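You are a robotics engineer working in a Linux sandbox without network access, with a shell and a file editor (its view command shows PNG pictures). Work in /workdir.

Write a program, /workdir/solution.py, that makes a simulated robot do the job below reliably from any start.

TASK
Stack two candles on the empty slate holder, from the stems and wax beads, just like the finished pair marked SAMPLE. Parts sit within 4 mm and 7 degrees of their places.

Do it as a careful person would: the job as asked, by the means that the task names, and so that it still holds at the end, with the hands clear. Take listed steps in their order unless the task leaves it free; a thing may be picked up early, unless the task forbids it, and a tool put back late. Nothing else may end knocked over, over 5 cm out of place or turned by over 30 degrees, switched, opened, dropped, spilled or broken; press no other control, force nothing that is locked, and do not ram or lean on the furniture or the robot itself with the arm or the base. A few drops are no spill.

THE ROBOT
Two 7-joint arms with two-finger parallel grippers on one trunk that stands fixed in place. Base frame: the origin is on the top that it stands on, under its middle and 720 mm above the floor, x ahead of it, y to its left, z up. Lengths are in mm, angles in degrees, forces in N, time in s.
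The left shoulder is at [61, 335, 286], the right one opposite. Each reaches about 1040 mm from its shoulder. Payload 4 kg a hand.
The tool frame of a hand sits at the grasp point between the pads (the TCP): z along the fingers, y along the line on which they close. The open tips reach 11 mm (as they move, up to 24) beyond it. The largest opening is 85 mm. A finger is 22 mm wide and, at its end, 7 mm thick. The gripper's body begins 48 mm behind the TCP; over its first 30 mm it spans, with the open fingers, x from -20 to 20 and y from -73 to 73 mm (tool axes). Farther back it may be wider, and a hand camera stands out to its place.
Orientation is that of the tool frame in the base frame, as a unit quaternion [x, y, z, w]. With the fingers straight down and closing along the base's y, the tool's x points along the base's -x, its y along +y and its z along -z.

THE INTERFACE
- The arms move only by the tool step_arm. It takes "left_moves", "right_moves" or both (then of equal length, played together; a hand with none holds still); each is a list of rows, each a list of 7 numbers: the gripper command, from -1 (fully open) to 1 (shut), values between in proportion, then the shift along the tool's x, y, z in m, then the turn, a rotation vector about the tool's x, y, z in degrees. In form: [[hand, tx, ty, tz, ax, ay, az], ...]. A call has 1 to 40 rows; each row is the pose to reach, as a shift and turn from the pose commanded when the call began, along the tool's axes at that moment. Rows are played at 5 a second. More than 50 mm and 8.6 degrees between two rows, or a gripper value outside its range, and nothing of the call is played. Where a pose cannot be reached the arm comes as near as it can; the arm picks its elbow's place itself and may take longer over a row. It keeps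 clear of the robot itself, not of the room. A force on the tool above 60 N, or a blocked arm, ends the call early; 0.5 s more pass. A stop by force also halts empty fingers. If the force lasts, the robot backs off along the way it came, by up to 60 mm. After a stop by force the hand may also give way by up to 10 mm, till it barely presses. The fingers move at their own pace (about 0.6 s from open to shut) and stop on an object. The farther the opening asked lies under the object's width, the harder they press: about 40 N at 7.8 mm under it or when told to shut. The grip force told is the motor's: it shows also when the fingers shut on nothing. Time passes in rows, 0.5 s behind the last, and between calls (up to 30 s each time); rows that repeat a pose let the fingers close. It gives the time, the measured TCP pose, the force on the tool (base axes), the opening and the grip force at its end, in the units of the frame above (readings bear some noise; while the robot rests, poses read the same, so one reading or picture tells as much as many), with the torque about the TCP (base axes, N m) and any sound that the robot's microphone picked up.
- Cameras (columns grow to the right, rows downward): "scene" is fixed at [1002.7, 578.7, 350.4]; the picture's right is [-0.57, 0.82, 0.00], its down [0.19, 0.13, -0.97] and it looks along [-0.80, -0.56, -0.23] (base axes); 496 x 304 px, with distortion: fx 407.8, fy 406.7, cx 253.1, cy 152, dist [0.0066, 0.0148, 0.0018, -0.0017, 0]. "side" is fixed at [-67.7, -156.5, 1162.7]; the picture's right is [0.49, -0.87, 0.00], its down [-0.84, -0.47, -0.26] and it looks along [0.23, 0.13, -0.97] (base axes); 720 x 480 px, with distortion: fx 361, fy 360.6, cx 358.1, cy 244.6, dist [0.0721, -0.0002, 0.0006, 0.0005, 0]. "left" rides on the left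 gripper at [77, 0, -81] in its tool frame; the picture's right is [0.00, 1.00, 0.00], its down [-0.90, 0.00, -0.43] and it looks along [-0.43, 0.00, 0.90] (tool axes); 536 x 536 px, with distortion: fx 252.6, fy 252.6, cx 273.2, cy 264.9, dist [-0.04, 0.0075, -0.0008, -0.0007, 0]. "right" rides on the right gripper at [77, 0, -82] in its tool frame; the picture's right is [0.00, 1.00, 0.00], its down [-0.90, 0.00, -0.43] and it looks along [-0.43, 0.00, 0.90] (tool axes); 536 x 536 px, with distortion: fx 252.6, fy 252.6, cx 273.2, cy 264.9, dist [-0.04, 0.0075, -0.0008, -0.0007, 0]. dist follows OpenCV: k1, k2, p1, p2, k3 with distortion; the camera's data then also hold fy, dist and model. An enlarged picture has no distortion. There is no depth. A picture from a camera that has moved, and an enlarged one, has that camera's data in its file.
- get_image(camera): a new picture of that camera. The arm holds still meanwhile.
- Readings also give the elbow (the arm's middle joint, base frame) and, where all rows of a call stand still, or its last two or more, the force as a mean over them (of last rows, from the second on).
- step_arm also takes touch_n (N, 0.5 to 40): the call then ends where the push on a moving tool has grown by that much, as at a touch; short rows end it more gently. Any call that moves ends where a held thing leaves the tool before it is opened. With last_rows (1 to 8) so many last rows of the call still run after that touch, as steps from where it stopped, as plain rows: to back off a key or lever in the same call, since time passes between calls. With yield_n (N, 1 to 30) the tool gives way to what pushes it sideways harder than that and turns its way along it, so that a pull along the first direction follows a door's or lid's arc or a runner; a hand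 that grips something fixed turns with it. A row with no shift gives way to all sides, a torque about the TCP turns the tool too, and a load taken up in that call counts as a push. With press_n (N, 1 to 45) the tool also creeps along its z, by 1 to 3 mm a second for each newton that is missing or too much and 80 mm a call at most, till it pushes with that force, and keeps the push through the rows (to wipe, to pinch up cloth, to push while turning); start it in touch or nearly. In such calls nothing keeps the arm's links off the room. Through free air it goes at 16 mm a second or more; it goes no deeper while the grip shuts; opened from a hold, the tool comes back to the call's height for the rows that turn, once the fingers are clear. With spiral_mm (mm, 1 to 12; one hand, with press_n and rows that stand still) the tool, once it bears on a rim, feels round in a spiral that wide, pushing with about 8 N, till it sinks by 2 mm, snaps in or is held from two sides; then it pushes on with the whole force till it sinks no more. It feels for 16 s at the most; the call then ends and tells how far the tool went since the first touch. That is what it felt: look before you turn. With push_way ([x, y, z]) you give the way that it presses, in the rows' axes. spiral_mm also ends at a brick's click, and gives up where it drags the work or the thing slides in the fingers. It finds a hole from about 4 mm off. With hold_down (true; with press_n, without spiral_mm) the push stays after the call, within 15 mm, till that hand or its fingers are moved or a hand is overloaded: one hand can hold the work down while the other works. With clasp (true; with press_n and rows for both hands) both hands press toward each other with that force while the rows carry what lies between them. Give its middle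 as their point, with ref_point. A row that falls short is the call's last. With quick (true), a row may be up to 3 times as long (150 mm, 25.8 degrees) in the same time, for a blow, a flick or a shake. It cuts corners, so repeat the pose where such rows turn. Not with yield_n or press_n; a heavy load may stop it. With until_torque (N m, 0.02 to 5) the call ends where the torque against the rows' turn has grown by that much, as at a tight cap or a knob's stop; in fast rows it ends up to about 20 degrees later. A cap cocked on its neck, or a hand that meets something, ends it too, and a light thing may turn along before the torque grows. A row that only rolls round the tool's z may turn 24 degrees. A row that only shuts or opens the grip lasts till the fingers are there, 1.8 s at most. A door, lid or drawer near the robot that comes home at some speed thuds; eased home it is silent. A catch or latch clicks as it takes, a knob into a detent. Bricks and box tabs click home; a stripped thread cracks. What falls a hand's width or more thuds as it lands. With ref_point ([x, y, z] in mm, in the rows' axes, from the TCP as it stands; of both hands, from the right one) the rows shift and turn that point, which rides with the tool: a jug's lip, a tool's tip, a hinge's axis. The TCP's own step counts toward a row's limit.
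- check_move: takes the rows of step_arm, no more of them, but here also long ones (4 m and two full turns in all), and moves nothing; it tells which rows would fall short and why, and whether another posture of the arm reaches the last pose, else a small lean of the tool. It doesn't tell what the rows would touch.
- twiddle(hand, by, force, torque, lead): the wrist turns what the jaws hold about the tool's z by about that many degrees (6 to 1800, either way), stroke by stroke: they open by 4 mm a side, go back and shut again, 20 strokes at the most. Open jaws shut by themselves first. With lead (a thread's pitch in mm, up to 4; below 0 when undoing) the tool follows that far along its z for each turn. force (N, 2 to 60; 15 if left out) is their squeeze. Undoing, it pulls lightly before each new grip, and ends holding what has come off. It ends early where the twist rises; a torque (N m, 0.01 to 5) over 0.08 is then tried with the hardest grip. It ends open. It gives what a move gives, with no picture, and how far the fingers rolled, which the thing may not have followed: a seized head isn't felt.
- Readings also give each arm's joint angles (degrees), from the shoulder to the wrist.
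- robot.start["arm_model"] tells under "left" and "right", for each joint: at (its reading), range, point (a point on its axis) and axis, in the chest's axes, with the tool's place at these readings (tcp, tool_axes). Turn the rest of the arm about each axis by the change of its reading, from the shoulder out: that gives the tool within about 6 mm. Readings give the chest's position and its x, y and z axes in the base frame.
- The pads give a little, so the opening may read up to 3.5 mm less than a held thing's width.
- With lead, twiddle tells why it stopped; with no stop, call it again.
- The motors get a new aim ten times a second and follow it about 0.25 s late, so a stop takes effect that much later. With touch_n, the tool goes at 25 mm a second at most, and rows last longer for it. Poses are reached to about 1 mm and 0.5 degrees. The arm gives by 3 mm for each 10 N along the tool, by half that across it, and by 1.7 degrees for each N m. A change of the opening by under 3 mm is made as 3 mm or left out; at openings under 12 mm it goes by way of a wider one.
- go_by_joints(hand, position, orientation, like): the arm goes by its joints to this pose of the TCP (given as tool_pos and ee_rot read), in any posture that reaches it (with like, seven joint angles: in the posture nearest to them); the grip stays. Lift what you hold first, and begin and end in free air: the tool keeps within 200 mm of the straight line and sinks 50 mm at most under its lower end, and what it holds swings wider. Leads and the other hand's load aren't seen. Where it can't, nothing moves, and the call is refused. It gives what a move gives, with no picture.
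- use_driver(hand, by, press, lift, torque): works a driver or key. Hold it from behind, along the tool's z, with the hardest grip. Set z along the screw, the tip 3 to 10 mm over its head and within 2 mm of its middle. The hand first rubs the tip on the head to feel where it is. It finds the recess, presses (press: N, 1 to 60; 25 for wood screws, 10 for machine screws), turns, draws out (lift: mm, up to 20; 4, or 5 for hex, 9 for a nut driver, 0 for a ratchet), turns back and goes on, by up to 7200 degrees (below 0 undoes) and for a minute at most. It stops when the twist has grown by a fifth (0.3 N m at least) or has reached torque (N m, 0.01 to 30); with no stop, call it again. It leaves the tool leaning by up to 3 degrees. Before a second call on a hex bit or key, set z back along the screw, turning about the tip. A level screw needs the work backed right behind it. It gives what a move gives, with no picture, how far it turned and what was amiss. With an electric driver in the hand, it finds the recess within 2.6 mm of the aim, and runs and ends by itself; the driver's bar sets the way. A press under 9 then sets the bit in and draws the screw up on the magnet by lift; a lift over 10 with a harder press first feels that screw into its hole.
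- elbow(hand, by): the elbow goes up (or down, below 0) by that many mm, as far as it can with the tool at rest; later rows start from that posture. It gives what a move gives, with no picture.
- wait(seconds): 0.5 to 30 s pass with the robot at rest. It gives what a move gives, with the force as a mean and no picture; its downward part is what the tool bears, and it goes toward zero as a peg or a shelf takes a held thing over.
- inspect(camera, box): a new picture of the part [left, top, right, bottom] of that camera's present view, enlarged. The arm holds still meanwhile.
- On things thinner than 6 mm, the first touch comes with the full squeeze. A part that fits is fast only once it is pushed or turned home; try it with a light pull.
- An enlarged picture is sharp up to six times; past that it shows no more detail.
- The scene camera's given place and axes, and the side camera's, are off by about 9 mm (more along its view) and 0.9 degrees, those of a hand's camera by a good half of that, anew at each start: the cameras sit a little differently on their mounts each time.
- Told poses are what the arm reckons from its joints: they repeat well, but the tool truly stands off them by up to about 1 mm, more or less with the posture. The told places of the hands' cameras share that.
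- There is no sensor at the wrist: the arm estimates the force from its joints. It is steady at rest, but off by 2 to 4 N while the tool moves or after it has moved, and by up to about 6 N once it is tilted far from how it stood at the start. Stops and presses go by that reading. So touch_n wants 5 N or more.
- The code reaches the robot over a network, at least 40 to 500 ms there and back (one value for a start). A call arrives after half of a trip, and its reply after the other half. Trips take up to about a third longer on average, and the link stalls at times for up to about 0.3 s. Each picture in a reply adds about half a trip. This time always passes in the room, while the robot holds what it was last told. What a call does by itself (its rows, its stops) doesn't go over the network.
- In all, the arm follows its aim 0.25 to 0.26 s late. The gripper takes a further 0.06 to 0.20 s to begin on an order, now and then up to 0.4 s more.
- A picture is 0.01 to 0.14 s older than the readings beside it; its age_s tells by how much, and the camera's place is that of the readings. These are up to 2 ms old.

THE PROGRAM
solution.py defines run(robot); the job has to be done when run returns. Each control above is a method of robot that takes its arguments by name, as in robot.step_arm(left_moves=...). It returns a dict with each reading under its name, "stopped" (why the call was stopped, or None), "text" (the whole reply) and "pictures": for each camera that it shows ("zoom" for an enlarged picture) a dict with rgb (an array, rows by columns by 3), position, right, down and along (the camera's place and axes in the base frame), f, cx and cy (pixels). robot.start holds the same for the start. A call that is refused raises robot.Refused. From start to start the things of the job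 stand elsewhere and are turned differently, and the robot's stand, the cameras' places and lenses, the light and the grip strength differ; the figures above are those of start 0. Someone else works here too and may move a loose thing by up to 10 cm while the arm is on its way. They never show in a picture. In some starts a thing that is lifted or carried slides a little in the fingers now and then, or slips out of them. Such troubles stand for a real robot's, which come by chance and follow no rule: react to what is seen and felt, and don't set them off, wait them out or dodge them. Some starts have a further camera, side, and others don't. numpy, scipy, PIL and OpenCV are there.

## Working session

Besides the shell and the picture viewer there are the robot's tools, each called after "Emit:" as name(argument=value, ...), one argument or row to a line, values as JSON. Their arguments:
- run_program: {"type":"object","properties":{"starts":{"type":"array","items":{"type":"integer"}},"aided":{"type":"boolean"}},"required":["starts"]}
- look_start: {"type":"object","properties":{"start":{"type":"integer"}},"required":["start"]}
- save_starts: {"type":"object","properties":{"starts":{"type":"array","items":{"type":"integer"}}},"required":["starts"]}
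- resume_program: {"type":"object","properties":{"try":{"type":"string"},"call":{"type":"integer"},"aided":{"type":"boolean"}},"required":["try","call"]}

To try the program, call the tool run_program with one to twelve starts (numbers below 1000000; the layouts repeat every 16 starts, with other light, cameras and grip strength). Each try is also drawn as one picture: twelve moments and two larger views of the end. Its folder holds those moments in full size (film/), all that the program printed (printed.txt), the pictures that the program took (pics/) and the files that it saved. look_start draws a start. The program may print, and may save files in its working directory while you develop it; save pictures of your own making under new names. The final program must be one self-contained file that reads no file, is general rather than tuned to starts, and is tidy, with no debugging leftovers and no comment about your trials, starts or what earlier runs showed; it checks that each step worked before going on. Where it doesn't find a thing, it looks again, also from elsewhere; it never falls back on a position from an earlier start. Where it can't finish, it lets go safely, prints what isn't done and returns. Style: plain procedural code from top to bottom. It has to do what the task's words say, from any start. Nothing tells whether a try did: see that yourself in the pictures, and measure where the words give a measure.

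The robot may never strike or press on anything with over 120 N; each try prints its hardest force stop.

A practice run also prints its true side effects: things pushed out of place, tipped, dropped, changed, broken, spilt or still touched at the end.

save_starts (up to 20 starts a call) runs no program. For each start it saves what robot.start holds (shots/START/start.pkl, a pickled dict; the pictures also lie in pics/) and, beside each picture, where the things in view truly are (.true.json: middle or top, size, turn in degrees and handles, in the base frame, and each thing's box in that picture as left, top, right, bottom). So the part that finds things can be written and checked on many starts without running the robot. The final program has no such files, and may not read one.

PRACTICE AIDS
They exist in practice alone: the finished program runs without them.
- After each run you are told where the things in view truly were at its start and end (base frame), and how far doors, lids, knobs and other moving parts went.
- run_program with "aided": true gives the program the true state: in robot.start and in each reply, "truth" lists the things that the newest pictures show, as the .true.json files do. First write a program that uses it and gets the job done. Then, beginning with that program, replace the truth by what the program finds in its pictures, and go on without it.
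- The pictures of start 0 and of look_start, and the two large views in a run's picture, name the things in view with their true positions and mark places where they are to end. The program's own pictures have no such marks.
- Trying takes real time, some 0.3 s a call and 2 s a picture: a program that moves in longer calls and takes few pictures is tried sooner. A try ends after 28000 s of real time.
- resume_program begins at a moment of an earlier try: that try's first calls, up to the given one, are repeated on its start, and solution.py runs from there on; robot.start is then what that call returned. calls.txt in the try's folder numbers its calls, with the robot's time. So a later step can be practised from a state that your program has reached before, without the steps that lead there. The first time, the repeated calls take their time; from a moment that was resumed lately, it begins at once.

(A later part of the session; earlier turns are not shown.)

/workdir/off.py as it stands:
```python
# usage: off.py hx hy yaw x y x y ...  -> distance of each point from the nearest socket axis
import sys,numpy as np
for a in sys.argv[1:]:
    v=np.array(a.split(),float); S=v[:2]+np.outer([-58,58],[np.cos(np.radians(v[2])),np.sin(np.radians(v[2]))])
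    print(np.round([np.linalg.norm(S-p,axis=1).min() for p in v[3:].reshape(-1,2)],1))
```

Emit:
run_program(
  starts=[71,72,73,74,75,76],
)

```text
start 71: the program ran to its end; ended at 993 s after 378 calls; force stops 0; side effects: none; picture: runs/050_start71/film.png
truly, at the start (base frame, mm): slate holder middle [129.0, -143.0, 17.0], turned 46.0 degrees; wax stem middle [-180.0, -304.0, 79.0], turned 135.0 degrees; wax stem middle [293.0, 170.0, 79.0], turned 134.0 degrees; blue wax bead middle [382.0, 224.0, 8.0], turned 59.0 degrees; pink wax bead middle [-83.0, -341.0, 20.0], turned 75.0 degrees; yellow wax bead middle [-67.0, -158.0, 16.0], turned -52.0 degrees; green wax bead middle [138.0, 79.0, 15.0], turned 111.0 degrees; red wax bead middle [-199.0, -411.0, 13.0], turned -135.0 degrees; purple wax bead middle [-4.0, -247.0, 16.0], turned 135.0 degrees; orange wax bead middle [178.0, 125.0, 14.0], turned -119.0 degrees; white wax bead middle [236.0, -23.0, 14.0], turned 160.0 degrees; teal wax bead middle [-226.0, -206.0, 14.0], turned 56.0 degrees; brown wax bead middle [324.0, 52.0, 19.0], turned -89.0 degrees; right bead board middle [263.0, 83.0, 15.0], turned 44.0 degrees
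truly, at the end (base frame, mm): slate holder middle [129.0, -143.0, 17.0], turned 46.0 degrees; wax stem middle [169.0, -101.0, 89.0], turned 76.0 degrees; wax stem middle [89.0, -185.0, 89.0], turned 142.0 degrees; blue wax bead middle [89.0, -186.0, 42.0], turned -128.0 degrees; pink wax bead middle [89.0, -185.0, 64.0], turned 31.0 degrees; yellow wax bead middle [89.0, -185.0, 88.0], turned -78.0 degrees; green wax bead middle [89.0, -186.0, 109.0], turned 120.0 degrees; red wax bead middle [89.0, -185.0, 133.0], turned 112.0 degrees; purple wax bead middle [169.0, -102.0, 44.0], turned -151.0 degrees; orange wax bead middle [170.0, -102.0, 65.0], turned -65.0 degrees; white wax bead middle [169.0, -102.0, 84.0], turned 166.0 degrees; teal wax bead middle [169.0, -101.0, 106.0], turned 25.0 degrees; brown wax bead middle [169.0, -102.0, 133.0], turned -91.0 degrees
The sample shows, from the bottom up: [['blue', 'pink', 'yellow', 'green', 'red'], ['purple', 'orange', 'white', 'teal', 'brown']]
Slipped out of the hand: purple
Both candles are stacked and stand upright.

start 72: the program ran to its end; ended at 1302 s after 444 calls; force stops 0; side effects: none; picture: runs/050_start72/film.png
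truly, at the start (base frame, mm): slate holder middle [190.0, -47.0, 17.0], turned -145.0 degrees; wax stem middle [-109.0, -233.0, 79.0], turned 135.0 degrees; wax stem middle [375.0, 250.0, 79.0], turned 135.0 degrees; blue wax bead middle [543.0, 205.0, 8.0], turned -134.0 degrees; pink wax bead middle [-5.0, -207.0, 20.0], turned -130.0 degrees; yellow wax bead middle [-133.0, -279.0, 13.0], turned -122.0 degrees; green wax bead middle [192.0, 90.0, 11.0], turned -127.0 degrees; red wax bead middle [-103.0, -361.0, 13.0], turned 70.0 degrees; purple wax bead middle [73.0, -193.0, 16.0], turned -93.0 degrees; orange wax bead middle [204.0, 214.0, 11.0], turned 57.0 degrees; white wax bead middle [382.0, 140.0, 14.0], turned 179.0 degrees; teal wax bead middle [-81.0, -201.0, 20.0], turned -152.0 degrees; brown wax bead middle [414.0, 273.0, 17.0], turned -53.0 degrees; right bead board middle [346.0, 163.0, 15.0], turned 45.0 degrees
truly, at the end (base frame, mm): slate holder middle [190.0, -47.0, 17.0], turned -145.0 degrees; wax stem middle [142.0, -81.0, 89.0], turned 68.0 degrees; wax stem middle [237.0, -14.0, 89.0], turned -85.0 degrees; blue wax bead middle [142.0, -82.0, 42.0], turned -59.0 degrees; pink wax bead middle [143.0, -81.0, 64.0], turned 162.0 degrees; yellow wax bead middle [142.0, -81.0, 88.0], turned 148.0 degrees; green wax bead middle [143.0, -82.0, 109.0], turned -113.0 degrees; red wax bead middle [143.0, -82.0, 133.0], turned -35.0 degrees; purple wax bead middle [238.0, -15.0, 44.0], turned -160.0 degrees; orange wax bead middle [238.0, -15.0, 65.0], turned 80.0 degrees; white wax bead middle [237.0, -15.0, 84.0], turned -129.0 degrees; teal wax bead middle [238.0, -13.0, 106.0], turned 59.0 degrees; brown wax bead middle [238.0,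 -14.0, 133.0], turned 178.0 degrees
The sample shows, from the bottom up: [['blue', 'pink', 'yellow', 'green', 'red'], ['purple', 'orange', 'white', 'teal', 'brown']]
Both candles are stacked and stand upright.

start 73: the program ran to its end; ended at 1075 s after 457 calls; force stops 0; side effects: none; picture: runs/050_start73/film.png
truly, at the start (base frame, mm): slate holder middle [166.0, -84.0, 17.0], turned -67.0 degrees; wax stem middle [-109.0, -233.0, 79.0], turned 135.0 degrees; wax stem middle [344.0, 209.0, 79.0], turned 144.0 degrees; blue wax bead middle [415.0, 191.0, 14.0], turned -71.0 degrees; pink wax bead middle [-68.0, -375.0, 14.0], turned 90.0 degrees; yellow wax bead middle [-25.0, -109.0, 16.0], turned -147.0 degrees; green wax bead middle [249.0, 238.0, 11.0], turned 7.0 degrees; red wax bead middle [-9.0, -234.0, 19.0], turned 112.0 degrees; purple wax bead middle [66.0, -177.0, 16.0], turned 135.0 degrees; orange wax bead middle [181.0, 174.0, 11.0], turned 165.0 degrees; white wax bead middle [328.0, 43.0, 14.0], turned -126.0 degrees; teal wax bead middle [-176.0, -199.0, 14.0], turned 112.0 degrees; brown wax bead middle [271.0, 90.0, 19.0], turned -105.0 degrees; right bead board middle [329.0, 118.0, 15.0], turned 54.0 degrees
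truly, at the end (base frame, mm): slate holder middle [166.0, -84.0, 17.0], turned -67.0 degrees; wax stem middle [188.0, -137.0, 89.0], turned 89.0 degrees; wax stem middle [143.0, -31.0, 89.0], turned 130.0 degrees; blue wax bead middle [188.0, -137.0, 42.0], turned -116.0 degrees; pink wax bead middle [188.0, -137.0, 64.0], turned 149.0 degrees; yellow wax bead middle [188.0, -138.0, 88.0], turned -163.0 degrees; green wax bead middle [187.0, -138.0, 109.0], turned 51.0 degrees; red wax bead middle [188.0, -138.0, 133.0], turned 55.0 degrees; purple wax bead middle [143.0, -31.0, 44.0], turned 80.0 degrees; orange wax bead middle [143.0, -31.0, 65.0], turned -141.0 degrees; white wax bead middle [143.0, -32.0, 84.0], turned -146.0 degrees; teal wax bead middle [143.0, -32.0, 106.0], turned 60.0 degrees; brown wax bead middle [143.0, -31.0, 133.0], turned -90.0 degrees
The sample shows, from the bottom up: [['blue', 'pink', 'yellow', 'green', 'red'], ['purple', 'orange', 'white', 'teal', 'brown']]
Slipped out of the hand: blue
Slipped out of the hand: yellow
Slipped out of the hand: white
Both candles are stacked and stand upright.

start 74: the program ran to its end; ended at 858 s after 370 calls; force stops 0; side effects: none; picture: runs/050_start74/film.png
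truly, at the start (base frame, mm): slate holder middle [183.0, -11.0, 17.0], turned 51.0 degrees; wax stem middle [-109.0, -233.0, 79.0], turned 135.0 degrees; wax stem middle [383.0, 250.0, 79.0], turned 133.0 degrees; blue wax bead middle [466.0, 292.0, 8.0], turned -112.0 degrees; pink wax bead middle [-104.0, -353.0, 14.0], turned 60.0 degrees; yellow wax bead middle [47.0, -117.0, 16.0], turned 151.0 degrees; green wax bead middle [216.0, 244.0, 11.0], turned -114.0 degrees; red wax bead middle [-13.0, -272.0, 19.0], turned 133.0 degrees; purple wax bead middle [131.0, -186.0, 12.0], turned -51.0 degrees; orange wax bead middle [187.0, 146.0, 11.0], turned 52.0 degrees; white wax bead middle [342.0, 55.0, 14.0], turned -157.0 degrees; teal wax bead middle [-155.0, -205.0, 14.0], turned 21.0 degrees; brown wax bead middle [412.0, 116.0, 19.0], turned 48.0 degrees; right bead board middle [353.0, 163.0, 15.0], turned 43.0 degrees
truly, at the end (base frame, mm): slate holder middle [183.0, -11.0, 17.0], turned 51.0 degrees; wax stem middle [146.0, -57.0, 89.0], turned 75.0 degrees; wax stem middle [219.0, 34.0, 89.0], turned 99.0 degrees; blue wax bead middle [145.0, -56.0, 42.0], turned -149.0 degrees; pink wax bead middle [145.0, -57.0, 64.0], turned -75.0 degrees; yellow wax bead middle [146.0, -56.0, 88.0], turned 136.0 degrees; green wax bead middle [146.0, -57.0, 109.0], turned -61.0 degrees; red wax bead middle [146.0, -57.0, 133.0], turned -23.0 degrees; purple wax bead middle [219.0, 34.0, 44.0], turned -85.0 degrees; orange wax bead middle [219.0, 33.0, 65.0], turned 75.0 degrees; white wax bead middle [219.0, 33.0, 84.0], turned -134.0 degrees; teal wax bead middle [218.0, 34.0, 106.0], turned -15.0 degrees; brown wax bead middle [219.0, 33.0, 133.0],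 turned 27.0 degrees
The sample shows, from the bottom up: [['blue', 'pink', 'yellow', 'green', 'red'], ['purple', 'orange', 'white', 'teal', 'brown']]
Both candles are stacked and stand upright.

start 75: the program ran to its end; ended at 936 s after 317 calls; force stops 0; side effects: none; picture: runs/050_start75/film.png
truly, at the start (base frame, mm): slate holder middle [159.0, -116.0, 17.0], turned -64.0 degrees; wax stem middle [-180.0, -304.0, 79.0], turned 135.0 degrees; wax stem middle [304.0, 180.0, 79.0], turned 135.0 degrees; blue wax bead middle [467.0, 161.0, 8.0], turned 66.0 degrees; pink wax bead middle [-30.0, -270.0, 20.0], turned 66.0 degrees; yellow wax bead middle [-93.0, -179.0, 16.0], turned 68.0 degrees; green wax bead middle [113.0, 128.0, 11.0], turned 130.0 degrees; red wax bead middle [-6.0, -389.0, 13.0], turned 1.0 degrees; purple wax bead middle [-122.0, -283.0, 16.0], turned 42.0 degrees; orange wax bead middle [96.0, 50.0, 11.0], turned -36.0 degrees; white wax bead middle [269.0, 132.0, 14.0], turned 68.0 degrees; teal wax bead middle [-283.0, -325.0, 14.0], turned 8.0 degrees; brown wax bead middle [238.0, 10.0, 19.0], turned -44.0 degrees; right bead board middle [276.0, 92.0, 15.0], turned 45.0 degrees
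truly, at the end (base frame, mm): slate holder middle [159.0, -116.0, 17.0], turned -64.0 degrees; wax stem middle [184.0, -167.0, 89.0], turned 69.0 degrees; wax stem middle [133.0, -64.0, 89.0], turned -74.0 degrees; blue wax bead middle [185.0, -168.0, 42.0], turned 170.0 degrees; pink wax bead middle [185.0, -167.0, 64.0], turned 101.0 degrees; yellow wax bead middle [185.0, -167.0, 88.0], turned 73.0 degrees; green wax bead middle [185.0, -167.0, 109.0], turned -155.0 degrees; red wax bead middle [184.0, -166.0, 133.0], turned 81.0 degrees; purple wax bead middle [133.0, -64.0, 44.0], turned 6.0 degrees; orange wax bead middle [133.0, -64.0, 65.0], turned -28.0 degrees; white wax bead middle [134.0, -64.0, 84.0], turned 69.0 degrees; teal wax bead middle [133.0, -64.0, 106.0], turned -51.0 degrees; brown wax bead middle [133.0, -65.0, 133.0], turned -29.0 degrees
The sample shows, from the bottom up: [['blue', 'pink', 'yellow', 'green', 'red'], ['purple', 'orange', 'white', 'teal', 'brown']]
Both candles are stacked and stand upright.

start 76: the program ran to its end; ended at 1175 s after 447 calls; force stops 0; side effects: none; picture: runs/050_start76/film.png
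truly, at the start (base frame, mm): slate holder middle [36.0, -158.0, 17.0], turned -128.0 degrees; wax stem middle [-250.0, -375.0, 79.0], turned 135.0 degrees; wax stem middle [258.0, 111.0, 79.0], turned 137.0 degrees; blue wax bead middle [322.0, 81.0, 14.0], turned -16.0 degrees; pink wax bead middle [-208.0, -546.0, 14.0], turned -26.0 degrees; yellow wax bead middle [-180.0, -235.0, 13.0], turned -99.0 degrees; green wax bead middle [160.0, 143.0, 11.0], turned -163.0 degrees; red wax bead middle [-165.0, -399.0, 19.0], turned -44.0 degrees; purple wax bead middle [-75.0, -318.0, 16.0], turned 135.0 degrees; orange wax bead middle [78.0, 106.0, 11.0], turned -46.0 degrees; white wax bead middle [153.0, -9.0, 14.0], turned 49.0 degrees; teal wax bead middle [-317.0, -410.0, 14.0], turned 38.0 degrees; brown wax bead middle [199.0, -51.0, 19.0], turned -32.0 degrees; right bead board middle [234.0, 22.0, 15.0], turned 47.0 degrees
truly, at the end (base frame, mm): slate holder middle [36.0, -158.0, 17.0], turned -128.0 degrees; wax stem middle [71.0, -113.0, 89.0], turned 120.0 degrees; wax stem middle [1.0, -205.0, 89.0], turned -69.0 degrees; blue wax bead middle [1.0, -204.0, 42.0], turned 141.0 degrees; pink wax bead middle [1.0, -205.0, 64.0], turned 20.0 degrees; yellow wax bead middle [1.0, -205.0, 88.0], turned 89.0 degrees; green wax bead middle [0.0, -206.0, 109.0], turned -60.0 degrees; red wax bead middle [1.0, -204.0, 133.0], turned -96.0 degrees; purple wax bead middle [71.0, -112.0, 44.0], turned -9.0 degrees; orange wax bead middle [71.0, -113.0, 65.0], turned -38.0 degrees; white wax bead middle [71.0, -113.0, 84.0], turned 63.0 degrees; teal wax bead middle [71.0, -113.0, 106.0], turned -38.0 degrees; brown wax bead middle [71.0, -113.0, 133.0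], turned -11.0 degrees
The sample shows, from the bottom up: [['blue', 'pink', 'yellow', 'green', 'red'], ['purple', 'orange', 'white', 'teal', 'brown']]
Both candles are stacked and stand upright.
```

```bash
cd /workdir && python off.py \
"129 -143 46 169 -101 89 -185 89 -186 89 -185 89 -185 89 -186 89 -185 169 -102 170 -102 169 -102 169 -101 169 -102" \
"190 -47 -145 142 -81 237 -14 142 -82 143 -81 142 -81 143 -82 143 -82 238 -15 238 -15 237 -15 238 -13 238 -14" \
"166 -84 -67 188 -137 143 -31 188 -137 188 -137 188 -138 187 -138 188 -138 143 -31 143 -31 143 -32 143 -32 143 -31" \
"183 -11 51 146 -57 219 34 145 -56 145 -57 146 -56 146 -57 146 -57 219 34 219 33 219 33 218 34 219 33" \
"159 -116 -64 184 -167 133 -64 185 -168 185 -167 185 -167 185 -167 184 -166 133 -64 133 -64 134 -64 133 -64 133 -65" \
"36 -158 -128 71 -113 1 -205 1 -204 1 -205 1 -205 0 -206 1 -204 71 -112 71 -113 71 -113 71 -113 71 -113"
for s in 64 65 66 69 70 77; do echo $s; cat runs/049_start$s/printed.txt | grep -v sample; done
for s in 71 72 73 74 75 76; do echo $s; cat runs/050_start$s/printed.txt | grep -v sample; done
grep -nE "open\(|pickle|imwrite|\.save\(|np\.load|truth|start [0-9]|trial" solution.py; cmp solution.py final_v3.py && echo same
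```

```text
[0.4 0.4 1.3 0.4 0.4 1.3 0.4 0.8 1.  0.8 0.4 0.8]
[0.9 0.6 1.8 0.9 0.9 1.8 1.8 1.4 1.4 1.4 0.9 0.6]
[0.8 0.5 0.8 0.8 0.9 1.8 0.9 0.5 0.5 1.4 1.4 0.5]
[1.1 0.5 1.5 1.8 0.5 1.1 1.1 0.5 1.2 1.2 1.5 1.2]
[1.2 0.6 0.6 1.3 1.3 1.3 2.2 0.6 0.6 0.4 0.6 1.3]
[1.  1.5 0.8 1.5 1.5 2.3 0.8 0.8 1.  1.  1.  1. ]
64
Both candles are stacked and stand upright.
65
Both candles are stacked and stand upright.
66
Both candles are stacked and stand upright.
69
Both candles are stacked and stand upright.
70
Slipped out of the hand: purple
Both candles are stacked and stand upright.
77
Both candles are stacked and stand upright.
71
Slipped out of the hand: purple
Both candles are stacked and stand upright.
72
Both candles are stacked and stand upright.
73
Slipped out of the hand: blue
Slipped out of the hand: yellow
Slipped out of the hand: white
Both candles are stacked and stand upright.
74
Both candles are stacked and stand upright.
75
Both candles are stacked and stand upright.
76
Both candles are stacked and stand upright.
same
```

View /workdir/runs/050_start73/film.png

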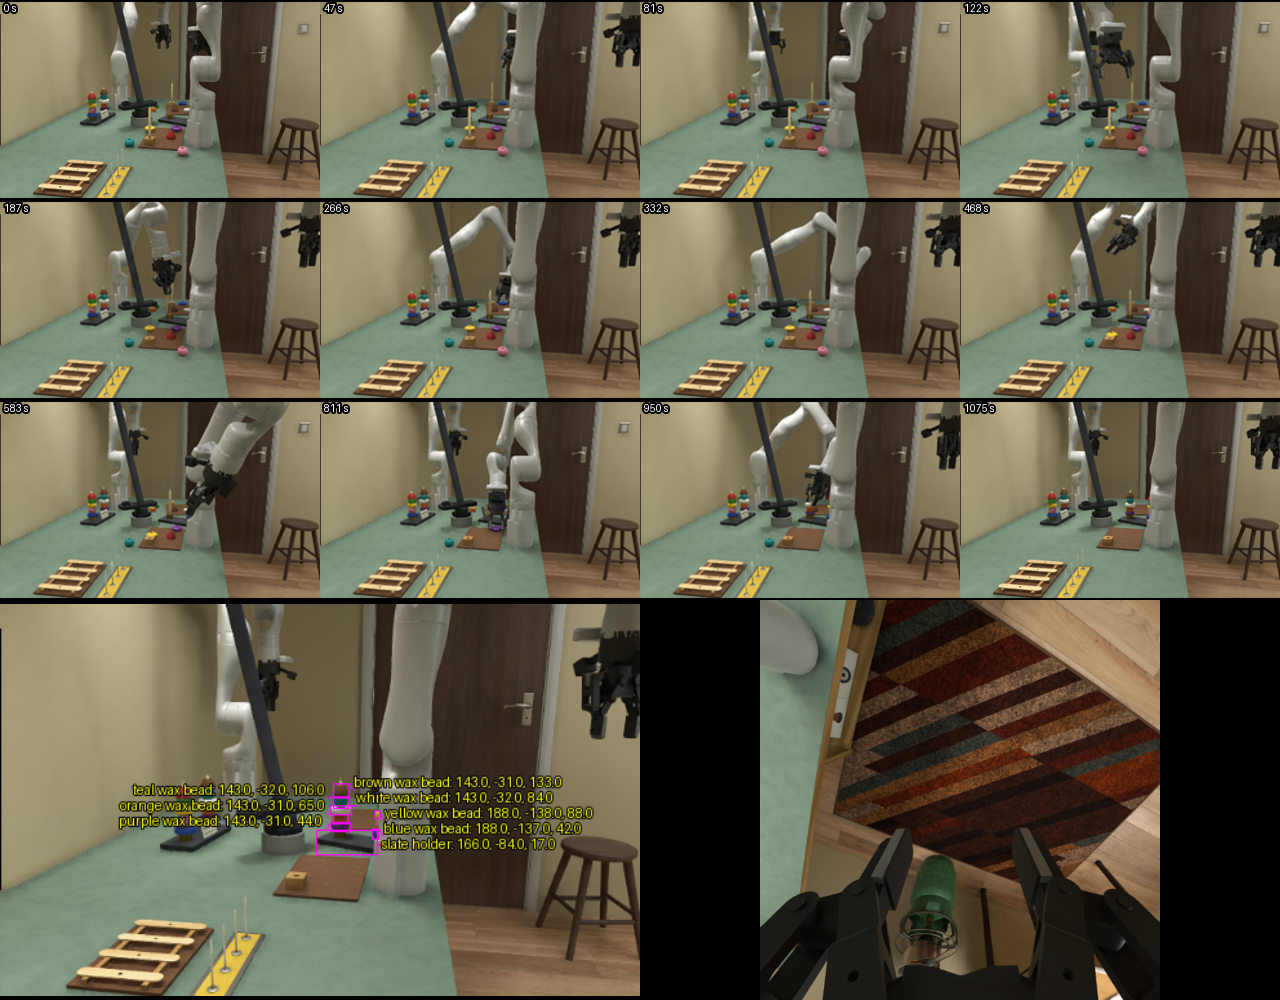

